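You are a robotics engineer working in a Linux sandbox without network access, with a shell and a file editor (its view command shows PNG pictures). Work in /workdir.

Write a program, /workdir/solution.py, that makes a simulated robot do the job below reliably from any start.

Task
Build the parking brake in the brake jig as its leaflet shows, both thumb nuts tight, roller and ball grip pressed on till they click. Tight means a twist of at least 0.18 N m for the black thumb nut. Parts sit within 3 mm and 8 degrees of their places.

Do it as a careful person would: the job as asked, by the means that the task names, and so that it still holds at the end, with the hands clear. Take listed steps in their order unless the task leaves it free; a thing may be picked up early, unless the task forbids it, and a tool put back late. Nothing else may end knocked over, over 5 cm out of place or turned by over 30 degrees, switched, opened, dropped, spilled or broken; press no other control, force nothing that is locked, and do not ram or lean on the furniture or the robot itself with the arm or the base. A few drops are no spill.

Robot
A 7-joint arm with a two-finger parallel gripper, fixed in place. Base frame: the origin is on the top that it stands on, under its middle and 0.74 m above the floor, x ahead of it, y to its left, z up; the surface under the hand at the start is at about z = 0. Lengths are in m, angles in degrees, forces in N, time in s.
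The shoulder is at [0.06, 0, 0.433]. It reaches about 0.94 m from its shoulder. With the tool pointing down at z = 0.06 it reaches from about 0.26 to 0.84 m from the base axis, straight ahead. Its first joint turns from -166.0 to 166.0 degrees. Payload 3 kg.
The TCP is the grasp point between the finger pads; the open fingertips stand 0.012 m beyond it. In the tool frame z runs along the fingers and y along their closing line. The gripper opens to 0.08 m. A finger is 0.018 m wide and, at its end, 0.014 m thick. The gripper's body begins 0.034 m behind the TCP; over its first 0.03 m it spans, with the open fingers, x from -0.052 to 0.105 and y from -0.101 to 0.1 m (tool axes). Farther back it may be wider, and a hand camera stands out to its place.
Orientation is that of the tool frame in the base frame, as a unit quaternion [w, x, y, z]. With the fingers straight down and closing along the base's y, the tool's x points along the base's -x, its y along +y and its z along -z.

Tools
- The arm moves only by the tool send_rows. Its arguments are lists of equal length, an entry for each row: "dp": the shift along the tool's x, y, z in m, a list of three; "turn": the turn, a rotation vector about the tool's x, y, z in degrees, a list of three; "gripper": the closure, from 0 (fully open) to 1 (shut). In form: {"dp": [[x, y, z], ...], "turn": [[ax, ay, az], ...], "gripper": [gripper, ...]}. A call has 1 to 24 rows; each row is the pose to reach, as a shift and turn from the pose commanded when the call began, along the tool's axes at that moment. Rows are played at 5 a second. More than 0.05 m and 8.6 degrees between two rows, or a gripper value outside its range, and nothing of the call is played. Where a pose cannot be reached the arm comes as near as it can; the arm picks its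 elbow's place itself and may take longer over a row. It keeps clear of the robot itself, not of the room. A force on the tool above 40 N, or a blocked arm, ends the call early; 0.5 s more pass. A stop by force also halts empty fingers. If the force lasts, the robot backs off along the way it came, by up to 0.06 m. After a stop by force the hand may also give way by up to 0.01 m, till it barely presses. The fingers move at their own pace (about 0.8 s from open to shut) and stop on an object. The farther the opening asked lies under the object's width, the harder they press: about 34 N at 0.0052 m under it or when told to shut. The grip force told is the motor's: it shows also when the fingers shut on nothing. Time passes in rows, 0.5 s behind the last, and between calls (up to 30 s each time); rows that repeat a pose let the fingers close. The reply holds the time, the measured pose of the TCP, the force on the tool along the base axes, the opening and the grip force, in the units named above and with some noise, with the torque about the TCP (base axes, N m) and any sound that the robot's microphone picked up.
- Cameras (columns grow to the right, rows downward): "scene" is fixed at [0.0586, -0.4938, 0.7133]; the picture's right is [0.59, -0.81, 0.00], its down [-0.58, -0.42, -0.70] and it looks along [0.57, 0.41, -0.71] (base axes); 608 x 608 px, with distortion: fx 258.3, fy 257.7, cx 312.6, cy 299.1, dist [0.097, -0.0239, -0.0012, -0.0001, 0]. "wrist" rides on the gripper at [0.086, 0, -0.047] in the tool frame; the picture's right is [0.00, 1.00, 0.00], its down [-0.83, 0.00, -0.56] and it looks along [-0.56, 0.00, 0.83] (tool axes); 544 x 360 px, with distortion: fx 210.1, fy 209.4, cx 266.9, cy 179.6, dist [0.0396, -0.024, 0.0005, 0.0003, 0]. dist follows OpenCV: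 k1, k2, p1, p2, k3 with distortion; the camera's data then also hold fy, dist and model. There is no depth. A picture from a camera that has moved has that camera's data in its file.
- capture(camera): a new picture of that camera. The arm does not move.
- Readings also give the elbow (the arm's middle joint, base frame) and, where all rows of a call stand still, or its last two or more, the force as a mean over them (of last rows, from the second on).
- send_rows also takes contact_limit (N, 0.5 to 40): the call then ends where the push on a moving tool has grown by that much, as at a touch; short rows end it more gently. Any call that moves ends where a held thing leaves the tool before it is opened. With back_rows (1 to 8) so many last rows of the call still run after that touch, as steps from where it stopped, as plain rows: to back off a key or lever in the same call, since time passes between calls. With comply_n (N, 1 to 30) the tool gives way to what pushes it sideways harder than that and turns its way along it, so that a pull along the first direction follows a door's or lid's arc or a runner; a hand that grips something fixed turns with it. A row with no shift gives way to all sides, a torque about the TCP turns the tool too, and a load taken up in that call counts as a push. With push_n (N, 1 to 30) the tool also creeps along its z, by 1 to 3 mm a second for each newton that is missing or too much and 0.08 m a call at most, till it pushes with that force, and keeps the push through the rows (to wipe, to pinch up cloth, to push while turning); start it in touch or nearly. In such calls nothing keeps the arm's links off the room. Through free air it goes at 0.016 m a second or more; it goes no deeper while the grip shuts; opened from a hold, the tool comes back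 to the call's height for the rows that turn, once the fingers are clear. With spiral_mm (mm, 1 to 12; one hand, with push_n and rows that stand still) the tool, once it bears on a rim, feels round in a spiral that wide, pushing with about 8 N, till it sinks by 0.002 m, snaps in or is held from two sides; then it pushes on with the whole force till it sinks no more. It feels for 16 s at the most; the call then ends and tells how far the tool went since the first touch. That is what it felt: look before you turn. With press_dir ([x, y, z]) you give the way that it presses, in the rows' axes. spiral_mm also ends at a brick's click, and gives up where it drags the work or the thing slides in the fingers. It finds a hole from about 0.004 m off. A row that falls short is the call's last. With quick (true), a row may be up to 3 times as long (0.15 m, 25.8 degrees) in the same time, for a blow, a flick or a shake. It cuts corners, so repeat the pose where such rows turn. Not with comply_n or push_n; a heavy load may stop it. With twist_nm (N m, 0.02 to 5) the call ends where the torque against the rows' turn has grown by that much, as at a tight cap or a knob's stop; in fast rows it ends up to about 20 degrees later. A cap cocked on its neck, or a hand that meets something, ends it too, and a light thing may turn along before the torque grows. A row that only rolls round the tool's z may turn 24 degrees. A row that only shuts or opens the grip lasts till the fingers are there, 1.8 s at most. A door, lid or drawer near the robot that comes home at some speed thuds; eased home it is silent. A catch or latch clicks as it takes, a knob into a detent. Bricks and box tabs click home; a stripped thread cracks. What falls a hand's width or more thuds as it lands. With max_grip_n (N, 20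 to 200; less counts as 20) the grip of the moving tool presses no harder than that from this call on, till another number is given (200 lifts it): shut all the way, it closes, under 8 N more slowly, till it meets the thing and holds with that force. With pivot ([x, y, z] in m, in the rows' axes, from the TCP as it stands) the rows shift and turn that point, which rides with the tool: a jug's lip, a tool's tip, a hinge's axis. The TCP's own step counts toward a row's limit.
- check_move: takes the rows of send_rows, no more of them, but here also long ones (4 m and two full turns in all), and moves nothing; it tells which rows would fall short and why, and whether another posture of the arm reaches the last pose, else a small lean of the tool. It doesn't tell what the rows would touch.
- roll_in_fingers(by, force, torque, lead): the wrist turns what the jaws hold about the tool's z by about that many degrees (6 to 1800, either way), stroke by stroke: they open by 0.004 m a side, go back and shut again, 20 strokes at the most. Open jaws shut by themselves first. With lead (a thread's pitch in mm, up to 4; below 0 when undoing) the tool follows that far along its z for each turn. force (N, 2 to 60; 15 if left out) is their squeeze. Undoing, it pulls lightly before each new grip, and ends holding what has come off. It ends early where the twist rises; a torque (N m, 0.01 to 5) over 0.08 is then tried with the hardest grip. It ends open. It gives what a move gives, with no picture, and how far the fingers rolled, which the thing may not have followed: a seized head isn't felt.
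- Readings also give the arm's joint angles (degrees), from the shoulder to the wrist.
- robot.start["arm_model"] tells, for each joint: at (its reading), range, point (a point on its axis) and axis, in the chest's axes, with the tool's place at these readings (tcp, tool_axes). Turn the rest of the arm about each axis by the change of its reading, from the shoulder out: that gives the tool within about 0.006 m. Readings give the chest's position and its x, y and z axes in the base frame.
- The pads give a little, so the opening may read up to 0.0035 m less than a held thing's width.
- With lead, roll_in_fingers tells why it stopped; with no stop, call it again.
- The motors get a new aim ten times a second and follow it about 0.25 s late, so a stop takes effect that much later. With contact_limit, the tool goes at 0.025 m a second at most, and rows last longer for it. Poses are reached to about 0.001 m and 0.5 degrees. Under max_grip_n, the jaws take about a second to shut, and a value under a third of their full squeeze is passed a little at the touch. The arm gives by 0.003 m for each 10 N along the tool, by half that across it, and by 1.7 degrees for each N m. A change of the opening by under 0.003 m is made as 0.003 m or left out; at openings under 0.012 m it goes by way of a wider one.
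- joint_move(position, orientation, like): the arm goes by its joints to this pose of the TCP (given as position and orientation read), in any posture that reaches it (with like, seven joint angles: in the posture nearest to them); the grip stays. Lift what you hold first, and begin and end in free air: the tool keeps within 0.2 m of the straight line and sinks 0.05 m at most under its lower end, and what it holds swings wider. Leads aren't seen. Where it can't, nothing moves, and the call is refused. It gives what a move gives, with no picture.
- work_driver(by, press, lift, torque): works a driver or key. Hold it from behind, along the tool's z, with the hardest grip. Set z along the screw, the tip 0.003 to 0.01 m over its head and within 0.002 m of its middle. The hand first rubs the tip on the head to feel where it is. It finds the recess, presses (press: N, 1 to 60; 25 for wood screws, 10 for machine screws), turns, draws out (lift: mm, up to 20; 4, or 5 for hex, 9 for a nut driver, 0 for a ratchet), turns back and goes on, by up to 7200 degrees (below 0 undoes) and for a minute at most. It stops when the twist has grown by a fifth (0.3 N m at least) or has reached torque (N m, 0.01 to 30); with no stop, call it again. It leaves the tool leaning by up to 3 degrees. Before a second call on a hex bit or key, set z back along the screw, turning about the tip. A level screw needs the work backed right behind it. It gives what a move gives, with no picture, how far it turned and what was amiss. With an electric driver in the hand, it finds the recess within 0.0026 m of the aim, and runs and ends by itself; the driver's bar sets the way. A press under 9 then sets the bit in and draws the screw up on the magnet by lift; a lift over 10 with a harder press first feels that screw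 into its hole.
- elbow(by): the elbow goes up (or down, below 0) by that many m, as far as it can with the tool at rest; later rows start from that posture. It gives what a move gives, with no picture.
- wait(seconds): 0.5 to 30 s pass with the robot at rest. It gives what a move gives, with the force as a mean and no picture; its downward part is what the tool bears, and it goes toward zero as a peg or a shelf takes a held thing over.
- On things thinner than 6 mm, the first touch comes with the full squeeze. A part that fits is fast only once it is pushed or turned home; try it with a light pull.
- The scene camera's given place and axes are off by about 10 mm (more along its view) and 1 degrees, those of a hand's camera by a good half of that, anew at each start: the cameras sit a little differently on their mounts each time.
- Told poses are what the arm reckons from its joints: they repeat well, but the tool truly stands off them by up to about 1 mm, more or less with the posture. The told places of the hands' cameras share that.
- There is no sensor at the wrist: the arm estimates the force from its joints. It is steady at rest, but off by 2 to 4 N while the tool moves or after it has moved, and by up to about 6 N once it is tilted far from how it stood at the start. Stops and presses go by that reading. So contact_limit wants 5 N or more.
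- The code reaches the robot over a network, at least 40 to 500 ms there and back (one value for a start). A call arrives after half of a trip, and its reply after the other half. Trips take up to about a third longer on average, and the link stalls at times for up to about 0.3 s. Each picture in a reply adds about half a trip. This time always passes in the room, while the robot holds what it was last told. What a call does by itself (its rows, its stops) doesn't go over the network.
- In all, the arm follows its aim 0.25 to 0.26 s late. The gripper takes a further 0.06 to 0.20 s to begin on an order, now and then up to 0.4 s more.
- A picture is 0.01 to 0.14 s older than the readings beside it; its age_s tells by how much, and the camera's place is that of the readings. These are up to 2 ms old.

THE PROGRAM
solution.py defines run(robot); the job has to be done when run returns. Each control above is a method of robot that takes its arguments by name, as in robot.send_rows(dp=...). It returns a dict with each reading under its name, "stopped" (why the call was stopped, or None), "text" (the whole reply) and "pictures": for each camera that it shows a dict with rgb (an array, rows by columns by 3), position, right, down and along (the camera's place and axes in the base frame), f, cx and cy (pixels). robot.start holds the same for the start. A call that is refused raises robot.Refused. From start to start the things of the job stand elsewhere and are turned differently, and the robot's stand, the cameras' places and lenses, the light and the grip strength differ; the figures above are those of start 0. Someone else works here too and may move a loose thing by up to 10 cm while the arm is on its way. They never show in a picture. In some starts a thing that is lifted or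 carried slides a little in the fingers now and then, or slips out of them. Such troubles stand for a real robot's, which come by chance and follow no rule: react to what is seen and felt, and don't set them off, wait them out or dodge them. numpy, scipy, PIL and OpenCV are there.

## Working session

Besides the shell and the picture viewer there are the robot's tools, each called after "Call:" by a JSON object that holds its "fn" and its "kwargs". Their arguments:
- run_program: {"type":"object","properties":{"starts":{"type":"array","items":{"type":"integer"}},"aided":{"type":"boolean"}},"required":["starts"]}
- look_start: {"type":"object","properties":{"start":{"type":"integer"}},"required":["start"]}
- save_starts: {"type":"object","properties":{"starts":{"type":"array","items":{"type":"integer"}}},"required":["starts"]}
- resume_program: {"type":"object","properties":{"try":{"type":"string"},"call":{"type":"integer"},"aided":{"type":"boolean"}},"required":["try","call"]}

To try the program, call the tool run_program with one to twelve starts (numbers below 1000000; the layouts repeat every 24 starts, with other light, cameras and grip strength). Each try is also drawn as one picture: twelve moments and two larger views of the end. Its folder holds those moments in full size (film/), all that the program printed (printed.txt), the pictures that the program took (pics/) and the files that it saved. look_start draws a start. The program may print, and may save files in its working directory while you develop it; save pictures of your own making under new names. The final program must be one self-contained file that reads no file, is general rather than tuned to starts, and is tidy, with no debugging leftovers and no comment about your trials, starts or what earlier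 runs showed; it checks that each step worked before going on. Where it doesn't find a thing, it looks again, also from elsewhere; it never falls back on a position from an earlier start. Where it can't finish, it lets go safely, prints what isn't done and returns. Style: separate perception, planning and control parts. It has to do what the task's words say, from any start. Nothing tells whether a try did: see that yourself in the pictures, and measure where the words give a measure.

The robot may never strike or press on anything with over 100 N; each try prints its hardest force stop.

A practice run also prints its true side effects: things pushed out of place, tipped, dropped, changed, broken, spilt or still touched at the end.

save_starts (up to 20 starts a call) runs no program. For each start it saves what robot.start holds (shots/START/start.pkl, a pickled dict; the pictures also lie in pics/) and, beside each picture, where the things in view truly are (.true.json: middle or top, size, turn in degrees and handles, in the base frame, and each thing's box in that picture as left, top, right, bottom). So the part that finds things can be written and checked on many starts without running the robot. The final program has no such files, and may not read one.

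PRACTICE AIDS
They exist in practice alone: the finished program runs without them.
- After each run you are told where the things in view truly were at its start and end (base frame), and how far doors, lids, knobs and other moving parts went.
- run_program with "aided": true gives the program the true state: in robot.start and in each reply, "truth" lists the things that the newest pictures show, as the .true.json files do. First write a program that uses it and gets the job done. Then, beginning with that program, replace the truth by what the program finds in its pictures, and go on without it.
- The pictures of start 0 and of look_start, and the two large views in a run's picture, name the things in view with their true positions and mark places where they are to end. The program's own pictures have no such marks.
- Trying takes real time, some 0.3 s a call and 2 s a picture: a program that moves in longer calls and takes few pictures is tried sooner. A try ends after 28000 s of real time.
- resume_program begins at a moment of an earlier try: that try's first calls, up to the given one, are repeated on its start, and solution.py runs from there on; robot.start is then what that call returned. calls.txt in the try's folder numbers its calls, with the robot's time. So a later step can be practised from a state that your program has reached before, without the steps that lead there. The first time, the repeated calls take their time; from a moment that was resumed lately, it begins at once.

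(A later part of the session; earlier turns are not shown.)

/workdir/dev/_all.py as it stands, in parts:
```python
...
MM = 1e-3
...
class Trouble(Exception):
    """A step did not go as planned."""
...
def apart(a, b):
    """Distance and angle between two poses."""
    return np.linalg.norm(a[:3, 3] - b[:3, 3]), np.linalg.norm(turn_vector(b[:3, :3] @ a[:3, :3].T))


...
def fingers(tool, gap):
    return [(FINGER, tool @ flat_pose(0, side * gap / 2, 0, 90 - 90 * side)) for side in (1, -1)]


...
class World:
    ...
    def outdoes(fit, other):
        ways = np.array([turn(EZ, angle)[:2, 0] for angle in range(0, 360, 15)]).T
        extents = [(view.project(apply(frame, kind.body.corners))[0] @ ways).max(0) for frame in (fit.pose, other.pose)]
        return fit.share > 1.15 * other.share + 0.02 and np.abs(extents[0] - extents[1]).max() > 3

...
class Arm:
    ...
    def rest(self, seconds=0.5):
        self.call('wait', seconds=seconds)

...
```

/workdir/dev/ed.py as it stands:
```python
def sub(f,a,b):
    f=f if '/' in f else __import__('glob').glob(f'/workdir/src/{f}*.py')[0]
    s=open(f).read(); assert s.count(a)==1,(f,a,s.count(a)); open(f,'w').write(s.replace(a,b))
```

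View /workdir/dev/v/a.png

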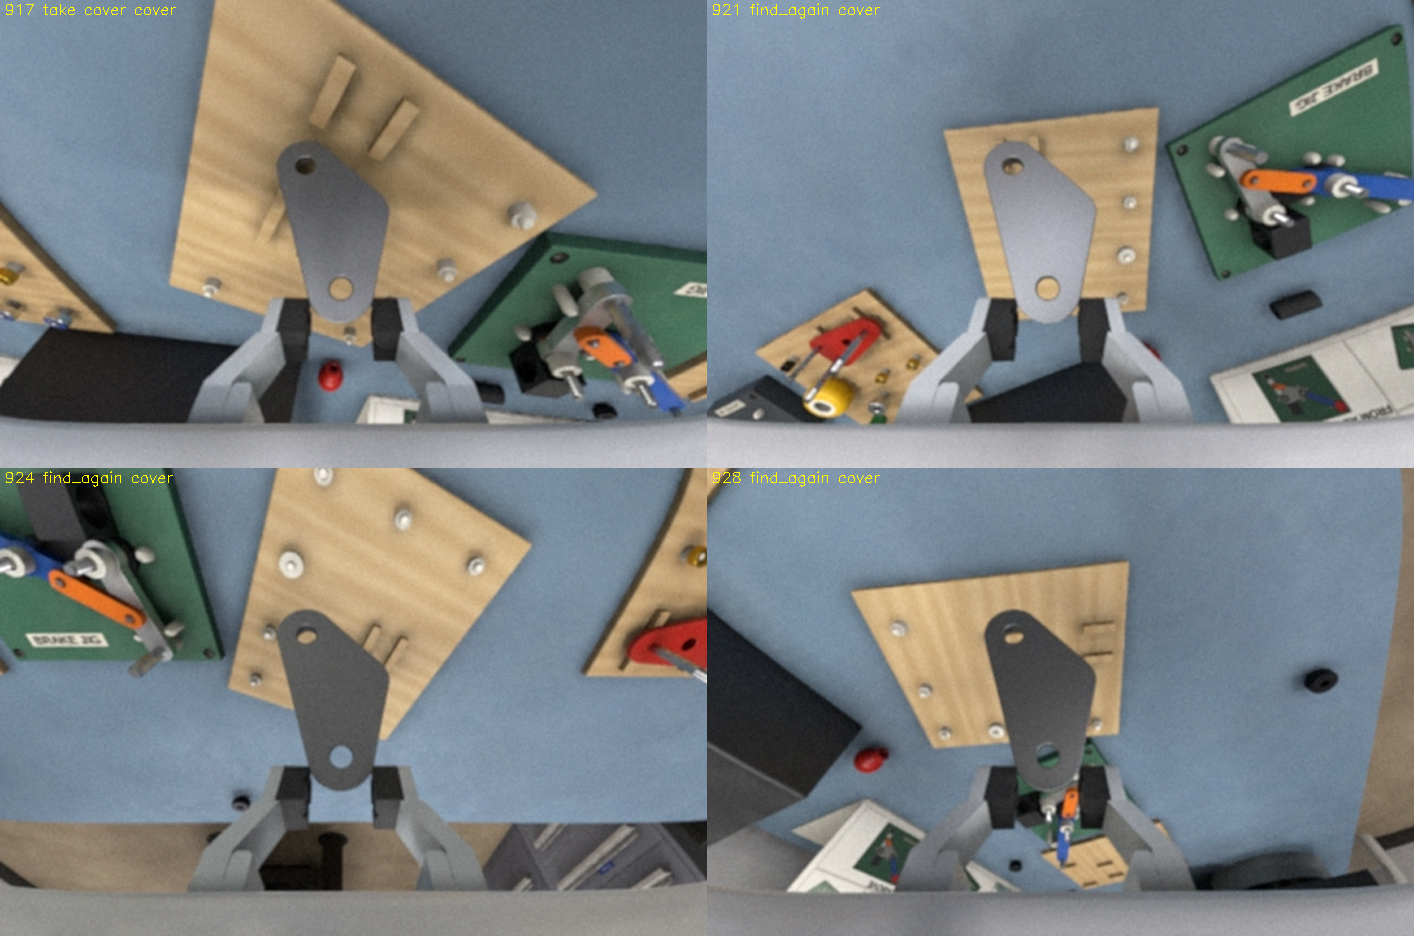

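```bash
cd /workdir/dev; grep -c "in hand" ../runs/023*/trace.txt; grep SWUNG ../runs/023*/trace.txt | cut -c1-150; python3 - <<'E'
from ed import sub
sub('c4',"""    if outdoes(swung, straight) and (not kind.round or apart(swung.pose, straight.pose)[1] > 8):
        return swung, True
    return straight, False
""","""    far = apart(swung.pose, straight.pose)[1] > 8
    return (swung, far) if outdoes(swung, straight) and (far or not kind.round) else (straight, False)
""")
sub('c4',"whether it has swung there. One view","whether it has swung far. One view")
sub('f2',"""    def holds(self):
        return self.arm.gap > self.width - 4.5 * MM
""","""    def holds_as_planned(self):
        return -4.5 * MM < self.arm.gap - self.width < 4 * MM

    def holds(self):
        \"\"\"Whether the part is still in the fingers. If they have closed on another bit of it, it counts as askew.\"\"\"
        if self.arm.gap > 2 * MM and not self.holds_as_planned():
            self.width, self.askew = self.arm.gap, True
        return self.arm.gap > 2 * MM
""")
sub('f2',"        if not self.holds() or arm.gap > self.width + 4 * MM:\n","        if not self.holds_as_planned():\n")
sub('f2',"""        if not self.holds():
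            raise Trouble('the nut left the fingers')
""","""        if not self.holds_as_planned():
            raise Trouble('the nut left the fingers')
""")
sub('f2',"        self.askew |= swung and station.held.kind.round\n","        self.askew |= swung\n")
sub('g',"""        station, where = self.station, self.arm.tool
""","""        station, where = self.station, self.arm.tool
        self.arm.rest()
""")
E
for s in 113 130; do grep -B3 -A4 "slipped" ../runs/023_start$s/trace.txt | cut -c1-200 | head -60; done
```

```text
../runs/023_start111/trace.txt:59
../runs/023_start113/trace.txt:57
../runs/023_start115/trace.txt:35
../runs/023_start119/trace.txt:50
../runs/023_start127/trace.txt:71
../runs/023_start129/trace.txt:61
../runs/023_start130/trace.txt:60
../runs/023_start111/trace.txt:    #335 in hand share 0.40 SWUNG moved [ 2.7  -0.07 -1.94] rv[-0.1 25.7  0. ] gap 11.4
../runs/023_start111/trace.txt:    #338 in hand share 0.40 SWUNG moved [-2.27  0.17  2.11] rv[ -0.1 -21.7   0. ] gap 11.4
../runs/023_start111/trace.txt:    #721 in hand share 0.66 SWUNG moved [-3.2   0.62 -1.62] rv[ 2.  -0.6 -6.1] gap 53.9
../runs/023_start115/trace.txt:    #334 in hand share 0.05 SWUNG moved [-8.01 -0.17  5.14] rv[ -0.  -17.4   0. ] gap 4.9
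../runs/023_start115/trace.txt:    #445 in hand share 0.14 SWUNG moved [-2.59 -0.32  0.83] rv[ -0.1 -14.8   0.8] gap 14.5
../runs/023_start115/trace.txt:    #449 in hand share 0.25 SWUNG moved [-1.75  0.05 -0.44] rv[  0.2 -10.   -1.6] gap 14.5
../runs/023_start115/trace.txt:    #452 in hand share 0.24 SWUNG moved [-1.59 -0.03 -1.18] rv[-0.  -8.6  0.1] gap 14.5
../runs/023_start119/trace.txt:    #600 in hand share 0.41 SWUNG moved [1.82 0.36 4.13] rv[ 0.9 22.9 -0.2] gap 17.0
../runs/023_start119/trace.txt:    #604 in hand share 0.56 SWUNG moved [-3.53 -0.6  -2.96] rv[ -0.5 -23.2   0. ] gap 17.0
../runs/023_start129/trace.txt:    #506 in hand share 0.74 SWUNG moved [ 2.54  0.64 -0.74] rv[0.6 9.1 0.8] gap 61.7
../runs/023_start129/trace.txt:    #794 in hand share 0.71 SWUNG moved [-1.04 -0.19  0.87] rv[-0.1  0.4  0.1] gap 40.9
    grip lean 0 ways 1 1 w 25.6 cost 6.1 q[-20.  26.   0. 150.  -1.   4.  -4.]
    sight [ 0.21 -0.09 -0.09] err[ 0.06  0.47 -0.44] tilt 0/0
    #174 send_rows {'contact_limit': 20} p[ 389.7 -123.9   85.3] F[ 0.1 -0.1  0.5] M[-0.05 -0.1  -0.11] gap0.0 turn: [180.0, -260.0] / stopped in row 14: the held thing left the tool; the commanded po
Trying again: a part slipped out of the fingers.
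  #174 t365 cpu110 recover 
  #175 t367 cpu110 find_again thumb nut
    saw thumb nut score 0.25/0.24 [68. 55. 27.] err[-0.14  0.5   0.46] tilt 90/90
    saw thumb nut score 0.25/0.20 [68. 55. 27.] err[0.   0.67 0.45] tilt 88/90
--
    #411 in hand share 0.28 moved [-0.03  0.2   0.65] rv[ 0.  0. -0.] gap 11.6
  #411 t802 cpu135 put_on bush
    #412 joint_move {} p[407.2 188.3 108.8] F[-1.2 -1.   1.1] M[ 0.07  0.03 -0.1 ] gap0.0 stopped: the held thing left the tool; the commanded pose is now the measured one
Trying again: a part slipped out of the fingers.
#412 t804 cpu135 recover 
  #413 t806 cpu135 find_again bush
    saw bush score 0.60/0.60 [-145. -141.    7.] err[-0.15  0.45 -0.2 ] tilt 0/0
#434 t841 cpu138 build_in bush
--
    grip lean 10 ways 1 1 w 16.0 cost 1.9 q[ 59.  31.  -9. 140.  -5.  17. -34.]
    sight [-0.23 -0.21  0.06] err[ 0.44  0.56 -0.54] tilt 0/0
    #609 send_rows {'contact_limit': 20} p[350.1 276.6  47.5] F[-1.4  1.5  2. ] M[-0.19 -0.12 -0.23] gap0.0 turn: [210.0, -220.0] / stopped in row 9: the held thing left the tool; the commanded pose i
Trying again: a part slipped out of the fingers.
#609 t1153 cpu150 recover 
  #610 t1155 cpu150 find_again link
    saw link score 0.58/0.59 [-152. -222.    3.] err[ 0.18  0.69 -0.6 ] tilt 0/0
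#631 t1191 cpu154 build_in link
--
  #765 t1420 cpu167 put_on cover
  #765 t1420 cpu167 put_aside 
    #768 joint_move {} p[474.1 -66.9 133.7] F[ 0.7  7.4 -1.3] M[-0.62 -0.02  0.03] gap0.0 heard: thud / stopped: the held thing left the tool; the commanded pose is now the measured one
Trying again: a part slipped out of the fingers.
#768 t1428 cpu169 recover 
  #768 t1428 cpu169 find_again cover
    saw cover score 0.77/0.55 [139. 132.   8.] err[ 0.06  0.51 -0.94] tilt 9/8
#789 t1467 cpu176 build_in cover
--
    grip lean 10 ways 1 1 w 22.0 cost 1.4 q[ 50.  34.   0. 126.  -4.  30.  -7.]
    sight [ 0.16  0.05 -0.02] err[ 0.66 -0.31 -0.27] tilt 0/0
    #996 send_rows {'contact_limit': 20} p[365.7 344.1  79.7] F[0.4 0.2 0.4] M[ 0.09  0.18 -0.21] gap0.0 turn: [170.0, -240.0] / stopped in row 12: the held thing left the tool; the commanded pose is 
Trying again: a part slipped out of the fingers.
#996 t2207 cpu202 recover 
  #997 t2209 cpu202 find_again roller
    saw roller score 0.87/0.82 [-219. -268.   23.] err[ 0.47  0.28 -0.25] tilt 0/0
#1018 t2245 cpu209 build_in roller
  #578 t1079 cpu145 put_aside 
!! #580 refused joint_move it found no way there; nothing moved from [-11.6, 28.7, 15.5, 157.8, 121.1, -20.7, 80.8] to [ 18.  10.   5. 165.  49.  13.  12.]
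    #585 joint_move {} p[446.2 174.1  78.2] F[0.6 0.4 1.6] M[-0.04  0.14  0.08] gap0.0 stopped: the held thing left the tool; the commanded pose is now the measured one
Trying again: a part slipped out of the fingers.
#585 t1092 cpu146 recover 
  #586 t1094 cpu146 find_again collar
    MISSED collar score 0.02/0.01  
    saw collar score 0.70/0.24 [-519. -128.   10.] err[-0.46  0.24  0.81] tilt 89/90
--
    grip lean 0 ways 1 1 w 25.6 cost 0.3 q[ 57.  44.   2. 112.  -4.  25. -77.]
    sight [ 0.25  0.32 -0.06] err[-0.23  0.16 -0.41] tilt 0/0
    #845 send_rows {'contact_limit': 20} p[411.5 478.   35.3] F[0.6 0.7 1.7] M[ 0.06 -0.03  0.19] gap0.0 turn: [240.0, -160.0] / stopped in row 5: the held thing left the tool; the commanded pose is n
Trying again: a part slipped out of the fingers.
#845 t1539 cpu173 recover 
  #846 t1541 cpu173 find_again thumb nut
    saw thumb nut score 0.79/0.77 [-400. -331.    8.] err[ 0.02  0.37 -0.35] tilt 0/0
#869 t1584 cpu180 build_in thumb nut
--
    grip lean 10 ways 1 1 w 25.6 cost 6.6 q[ 23.  26.  -1. 170.   8.  -5. -13.]
    sight [ 0.24  0.35 -0.06] err[ 0.22  0.29 -0.41] tilt 0/0
    #928 send_rows {'contact_limit': 20} p[287.9  75.5  51.3] F[-1.6 -1.5  0.6] M[ 0.13 -0.02  0.15] gap0.0 turn: [190.0, -270.0] / stopped in row 9: the held thing left the tool; the commanded pose i
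Trying again: a part slipped out of the fingers.
#928 t1980 cpu186 recover 
  #929 t1983 cpu186 find_again thumb nut
    saw thumb nut score 0.79/0.40 [ -28. -137.    8.] err[-0.49 -0.41 -0.35] tilt 0/0
#951 t2022 cpu196 build_in thumb nut
```

```bash
cd /workdir && cat dev/mk.sh && dev/mk.sh dev/trace.py dev/e7.py && wc -l solution.py src/*.py && cat dev/e7.py
```

```text
#!/bin/bash
# mk.sh main.py : build solution.py from src + a dev main
cd /workdir; cat src/*.py "$@" > solution.py; python3 -c "import ast;ast.parse(open('solution.py').read())"
  2407 solution.py
   273 src/a_geometry.py
   160 src/b1_shapes.py
    51 src/b2_seats.py
   220 src/c1_views.py
   242 src/c2_search.py
    56 src/c3_world.py
    95 src/c4_checks.py
    93 src/d1_kinematics.py
   179 src/d2_room.py
   296 src/d3_grips.py
    90 src/e1_arm.py
   200 src/f1_eyes.py
   225 src/f2_hands.py
   131 src/g_job.py
  4718 total
_run=run
def run(robot):
    global Job
    job,spy=traced(robot); keep=Job; Job=lambda r: job
    try: _run(robot)
    except Exception:
        import traceback; print(traceback.format_exc()[-1500:])
    Job=keep; LOG['states'][spy.n]=state_of(job); print('END',spy.n,'t',job.arm.reading['time']); finish()
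```

```bash
cd /workdir && cat src/g_job.py src/f2_hands.py
```

```text
# ======================================================================================================================
# The job
# ======================================================================================================================

class Job:
    """Clears the jig and goes through the leaflet's steps, checking each one and trying again where it failed."""
    TRIES = 14

    def __init__(self, robot):
        self.station = Station(robot)
        self.handler, self.arm, self.world = Handler(self.station), self.station.arm, self.station.world
        self.home = self.arm.joints

    def persist(self, step, *arguments):
        """Repeats a step until it tells that it is done."""
        troubled = False
        for _ in range(self.TRIES):
            try:
                if troubled:
                    troubled = False
                    self.recover()
                if step(*arguments):
                    return
            except Trouble as trouble:
                print(f'Trying again: {trouble}.')
                troubled = True
        raise Trouble('too many tries failed')

    def recover(self):
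        """Gets the hand clear after a trouble, and seeks a part that was dropped."""
        station, where = self.station, self.arm.tool
        self.arm.rest()
        dropped = station.held if station.held and not self.handler.holds() else None
        if dropped:
            station.held, dropped.pose = None, None
        if where[2, 3] < 0.13:
            self.arm.line(shifted(self.arm.aim, 0.03 * EZ), 4 * MM, contact_limit=15)
        if dropped:
            station.find_again(dropped, where[:3, 3])

    def move_aside(self, part):
        """One go at getting a part out of the way; tells whether it is."""
        if self.station.held is None:
            if part.pose is None or not (part in self.world.on_jig() or self.world.lies_on_another(part)):
                return True
            first = next(iter(self.world.lying_on(part)), part)
            self.station.inspect(first)
            self.handler.take(first)
        moved = self.station.held
        self.handler.put_aside()
        return moved is part

    def next_part(self, name):
        """The part of this name that is easiest to get at."""
        parts = [part for part in self.world.parts if part.name == name and part not in self.world.assembly()]
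        if self.station.held in parts:
            return self.station.held
        for part in parts:
            if all(other.pose is None for other in parts):
                self.station.find_again(part)
        return min(parts, key=lambda part: np.inf if part.pose is None else len(self.world.lying_on(part))
                   + abs(np.linalg.norm(part.centre[:2]) - 0.5))

    def build_in(self, seat):
        """One go at bringing a part to its seat; tells whether it sits there now."""
        station, handler, part = self.station, self.handler, self.next_part(seat.name)
        if part.pose is None:
            raise Trouble(f'the {part.name} was not found')
        in_the_way = [other for other in self.world.on_jig() + self.world.lying_on(part) if other is not part]
        if station.held not in (None, part) or (in_the_way and station.held is None):
            self.persist(self.move_aside, station.held or in_the_way[0])
            return self.build_in(seat)
        if station.held is None:
            station.inspect(part)
            distance, angle = apart(part.pose, part.kind.likeness_near(seat.pose, part.pose))
            if distance < 2 * MM and angle < 4 and not seat.fixing:
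                return self.check(part, seat)
            handler.take(part, seat)
        if not handler.put_on(seat):
            handler.put_aside()
            return False
        return self.check(part, seat)

    def check(self, part, seat):
        """Looks whether the part sits on its seat, and notes just where. One that has clicked or is tight does."""
        station, views = self.station, [self.station.view()]
        views += station.look(part.centre, (0.17, 0.2), (40, 30, 50), 1 if part.kind.round else 2, views, part)
        station.follow(views, [(part.body, part.pose)], disturbed=True)
        known, goal = self.world.shapes([part]), part.kind.likeness_near(seat.pose, part.pose)
        if not (seat.fixing or sits_at(part.kind, goal, views, known)):
            raise Trouble(f'the {part.name} does not sit on its seat')
        seat.part, part.pose = part, seat.pose
        if not part.kind.round:
            part.pose = seen_in_place(part.body, seat.pose, views, known, 1 * MM)
        return True

    def look_over(self):
        """The names of the finished brake's topmost parts that don't sit on their seats. They hold all the others."""
        station = self.station
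        views = station.look(self.world.jig.centre + 0.03 * EZ, (0.22, 0.25), (35, 45, 25), 3)
        station.follow(views, [], disturbed=True)
        return [seat.name for seat in self.world.seats if (seat.fixing or seat.name == 'cover')
                and not sits_at(seat.part.kind, seat.pose, views, self.world.shapes([seat.part]))]

    def build(self):
        self.persist(self.station.take_stock)
        for seat in self.world.seats:
            self.persist(self.build_in, seat)
        amiss = self.look_over()
        print(f'Not sure that these still sit right: {", ".join(amiss)}.' if amiss else 'Done: the brake is built.')

    def withdraw(self):
        """Puts down what the hand still holds, and takes the arm back to where it began."""
        if self.station.held:
            self.handler.put_aside()
        return self.station.go(self.home)


def run(robot):
    job = Job(robot)
    try:
        job.build()
    except Trouble as trouble:
        left = [seat.name for seat in job.world.seats if not seat.part]
        print(f'Gave up: {trouble}. Not done: {", ".join(left) or "the last look"}.')
    try:
        job.persist(job.withdraw)
    except Trouble as trouble:
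        print(f'The hand could not withdraw: {trouble}.')


# ======================================================================================================================
# Control: handling parts
# ======================================================================================================================

class Handler:
    """Takes parts, and puts them aside or on their seats."""
    TOUCH, FIRM, PRESSES, HOVER = 7, 12, (18, 25, 33), 3 * MM
    PITCH, STROKE, BEARING, SNUG, TWISTS = 1.25 * MM, 120, 1.2 * MM, 0.25, (0.3, 0.3, 0.25, 0.22)
    PECKS = np.array([(0, 0), (1.1, 0), (-1.1, 0), (0, 1), (0, -1), (2.2, 0), (-2.2, 0), (1.2, 1.2), (-1.2, -1.2),
                      (1.2, -1.2), (-1.2, 1.2)]) * MM

    def __init__(self, station):
        self.station, self.arm, self.world = station, station.arm, station.world
        self.planner = Planner(station.pilot)
        self.width, self.askew = 0.0, False

    def holds_as_planned(self):
        return -4.5 * MM < self.arm.gap - self.width < 4 * MM

    def holds(self):
        """Whether the part is still in the fingers. If they have closed on another bit of it, it counts as askew."""
        if self.arm.gap > 2 * MM and not self.holds_as_planned():
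            self.width, self.askew = self.arm.gap, True
        return self.arm.gap > 2 * MM

    def feel_to(self, tool, slow=0.015):
        """Moves the tool there, the last stretch slowly, unless it touches something; tells how far it stayed off."""
        distance = apart(self.arm.aim, tool)[0]
        far = distance > slow + 3 * MM
        if not (far and self.arm.line(blend(tool, self.arm.aim, slow / distance), 4 * MM, contact_limit=self.TOUCH + 2)):
            self.arm.line(tool, 1.5 * MM, contact_limit=self.TOUCH)
        return apart(self.arm.tool, tool)[0]

    def go_in(self, way, tool):
        """Goes back along a way out, to the tool pose; tells how far it stayed off."""
        for stop in way[::-1]:
            if apart(self.arm.aim, stop)[0] > 5 * MM and self.arm.line(stop, 4 * MM, contact_limit=self.TOUCH + 2):
                return apart(self.arm.tool, tool)[0]
        return self.feel_to(tool)

    def go_out(self, way):
        for stop in way:
            if self.arm.line(stop, 4 * MM, contact_limit=20):
                raise Trouble('the hand caught on something')

    def sight(self, part):
        """The motion from where a part was seen to where the arm has to reach for it."""
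        view, others = self.station.view(), self.world.shapes([part])
        seen = Fit([(part.body, part.pose)], [view], others, (3 * MM, 3 * MM, 0.2 * MM, 0.002, 0.002, 0.05), play=0.01 * MM)
        if seen.shown > 0.3 and (seen.share < 0.2 or np.linalg.norm(apply(seen.motion, part.centre) - part.centre) > 4 * MM):
            raise Trouble(f'the {part.name} has moved')
        part.pose = seen.pose
        return seen.motion, self.arm.tool[:3, 3] - view.tool[:3, 3]

    def take(self, part, seat=None):
        """Picks a loose part up, in a grip that suits its seat if there is one."""
        station, arm = self.station, self.arm
        tilted = part.kind.round and angle_between(part.pose[:3, 2], EZ) > 0.5
        plan = self.planner.taking(self.world, part, None if tilted else seat, arm.joints)
        if plan is None:
            raise Trouble(f'the hand has no room to take the {part.name}')
        reach, self.width = plan.reach, plan.width
        self.planner.failures.append(reach.tool)
        held_at = inverse(reach.tool) @ part.pose
        arm.set_gap(reach.gap)
        if not station.go(reach.joints):
            raise Trouble(f'there is no free way to the {part.name}')
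        motion, offset = self.sight(part)
        tool, way, way_out = (shifted(motion @ np.array(tools), offset) for tools in (reach.tool, reach.way, plan.way_out))
        if self.go_in(way, tool) > 2.5 * MM:
            self.go_out(way)
            raise Trouble(f'the fingers met something beside the {part.name}')
        arm.set_gap(0)
        if plan.pinch:
            self.width = np.clip(arm.gap, max(self.width - 8 * MM, 6 * MM), self.width)
        if not self.holds_as_planned():
            arm.set_gap(reach.gap)
            self.go_out(way)
            raise Trouble(f'the grip on the {part.name} missed')
        station.held, self.askew = part, tilted or plan.pinch
        station.held_at = shifted(held_at, apply(inverse(arm.tool), tool[:3, 3]) * (1, 0, 1))
        self.go_out(way_out)
        self.see_held(station.view())
        self.planner.failures.pop()

    def see_held(self, view):
        """Finds how the part lies in the fingers now; gives its pose."""
        station = self.station
        if not self.holds():
            raise Trouble(f'the {station.held.name} slipped out of the fingers')
        seen, swung = seen_in_hand(station.held.kind, view, station.held_at)
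        station.held_at = inverse(view.tool) @ seen.pose
        self.askew |= swung
        return seen.pose

    def let_go(self, reach):
        station, part = self.station, self.station.held
        self.arm.ease()
        part.pose = self.arm.tool @ station.held_at
        self.arm.set_gap(max(self.width + self.planner.LET_GO, self.arm.gap))
        station.held = None
        self.leave(reach)

    def leave(self, reach):
        self.go_out(shifted(reach.way, self.arm.aim[:3, 3] - reach.tool[:3, 3]))

    def put_aside(self):
        """Puts the held part down on the bare bench, as nearly upright as can be."""
        station, part = self.station, self.station.held
        reach = self.planner.parking(station.room(), part, station.held_at, self.width, station.spots, self.arm.joints)
        if reach is None or not station.go(reach.joints):
            raise Trouble(f'there is no place to put the {part.name} down')
        before = station.held_at
        self.see_held(station.view())
        sag = np.subtract(*(apply(reach.tool @ held_at, part.body.corners)[:, 2].min() for held_at in (before, station.held_at)))
        if self.go_in(reach.way, shifted(reach.tool, (sag - 2 * MM) * EZ)) > 8 * MM + self.askew * part.body.radius:
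            self.go_out(reach.way)
            station.spots = station.spots[np.linalg.norm((station.spots - reach.tool[:3, 3])[:, :2], axis=1) > 0.06]
            raise Trouble(f'something lies where the {part.name} was to be put down')
        self.let_go(reach)

    def line_up(self, seat):
        """Brings the held part just over its pins, by eye. Gives the tool's pose for the part to be seated, or None if
        the part sits askew in the fingers."""
        station, part = self.station, self.station.held
        for _ in range(4):
            view = station.view()
            held = self.see_held(view)
            if self.askew:
                return None
            goal = part.kind.likeness_near(station.follow([view], [(part.body, held)]) @ seat.pose, held)
            seated = shifted(goal @ inverse(station.held_at), self.arm.tool[:3, 3] - view.tool[:3, 3])
            hover = shifted(seated, (seat.entry + self.HOVER) * EZ)
            distance, angle = apart(self.arm.aim, hover)
            if distance < 2 * MM and angle < 1:
                break
            self.arm.line(hover, 2 * MM, contact_limit=self.TOUCH)
        return seated

    def slide_on(self, seated, enough):
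        """Lowers the held part till the tool is nearly there. Where it lands on a pin or a rim, it lifts and tries
        close by."""
        arm, along = self.arm, unit(seated[:3, 0] * (1, 1, 0))
        level, goals, limit = np.inf, [seated], self.TOUCH
        while goals:
            goal, lifted = goals.pop(0), shifted(arm.aim, 2 * MM * EZ * (level < np.inf))
            arm.rows([lifted, shifted(goal, (lifted[2, 3] - goal[2, 3]) * EZ)])
            arm.line(shifted(goal, -2 * MM * EZ), 1.5 * MM, contact_limit=limit)
            left, limit = arm.tool[2, 3] - seated[2, 3], self.FIRM
            if left < enough:
                return True
            if left < level - 3 * MM:
                level, goals = left, [shifted(goal, x * along + y * np.cross(EZ, along)) for x, y in self.PECKS]
        return False

    def press_on(self, seated, clicks):
        """Presses the held part home, harder and harder; tells whether it clicked."""
        for limit in self.PRESSES:
            if self.arm.clicks == clicks:
                self.arm.line(shifted(seated, -14 * MM * EZ), 1 * MM, contact_limit=limit)
        return self.arm.clicks > clicks

    def stroke(self, seated, sense, **options):
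        """Turns a nut on (sense 1) or off (-1) by one stroke and grips it anew. The hand bears down on it meanwhile,
        which keeps the brake in the jig. Tells how far it turned, and whether the twist stopped it."""
        arm, start = self.arm, self.arm.aim

        def along_thread(angle, turned):
            height = max(start[2, 3] - sense * turned / 360 * self.PITCH, seated[2, 3] - 0.5 * MM)
            return pose((*start[:2, 3], height), seated[:3, :3] @ turn(EZ, sense * angle))

        arm.line(shifted(along_thread(self.STROKE / 2, self.STROKE), -self.BEARING * EZ), swing=8, **options)
        turned, held_up = apart(start, arm.aim)[1], 'torque' in (arm.reading['stopped'] or '')
        arm.set_gap(self.width + self.planner.OPEN)
        arm.line(along_thread(-self.STROKE / 2, turned), swing=8)
        arm.set_gap(0)
        if not self.holds_as_planned():
            raise Trouble('the nut left the fingers')
        return turned, held_up

    def run_down(self, seated, most):
        """Turns a nut on till two strokes running are held up early; tells how far it turned."""
        turned, stops = 0, 0
        while stops < 2 and turned < most:
            angle, held_up = self.stroke(seated, 1, twist_nm=self.SNUG)
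            turned, stops = turned + max(angle, 10), (stops + 1 if held_up and angle < 45 else 0)
        return turned

    def tighten(self):
        """Tells whether the nut took a twist that is well over the least asked for."""
        return any('twist' in (self.arm.roll(by=300, torque=torque, force=60) or '') for torque in self.TWISTS)

    def screw_on(self, seated):
        """Screws the nut on and tightens it; where that fails, it is screwed off again. Tells whether it is tight."""
        self.arm.ease()
        thread = (self.arm.tool[2, 3] - seated[2, 3]) / self.PITCH * 360
        turned = self.run_down(seated, thread + 900)
        if turned > 0.7 * thread and self.tighten():
            return True
        self.arm.set_gap(0)
        for _ in range(int(min(turned, thread) / self.STROKE) + 4):
            self.stroke(seated, -1)
        return False

    def put_on(self, seat):
        """Puts the held part on its seat and fixes it there; tells whether the grip allowed that."""
        station, arm, part = self.station, self.arm, self.station.held
        if self.askew:
            return False
        reach, short = self.planner.seating(station.room(), part, seat, station.held_at, self.width)
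        if reach is None or not station.go(reach.joints):
            return False
        seated, clicks = self.line_up(seat), arm.clicks
        if seated is None:
            return False
        if not (self.slide_on(shifted(seated, short * EZ), seat.stand_off)
                and (seat.fixing != 'screw' or self.screw_on(seated))
                and (seat.fixing != 'press' or self.press_on(seated, clicks))):
            self.askew = True
            self.go_out([shifted(arm.aim, (reach.way[-1][2, 3] - arm.aim[2, 3]) * EZ)])
            raise Trouble(f'the {part.name} did not go onto its seat')
        self.let_go(reach)
        return True
```

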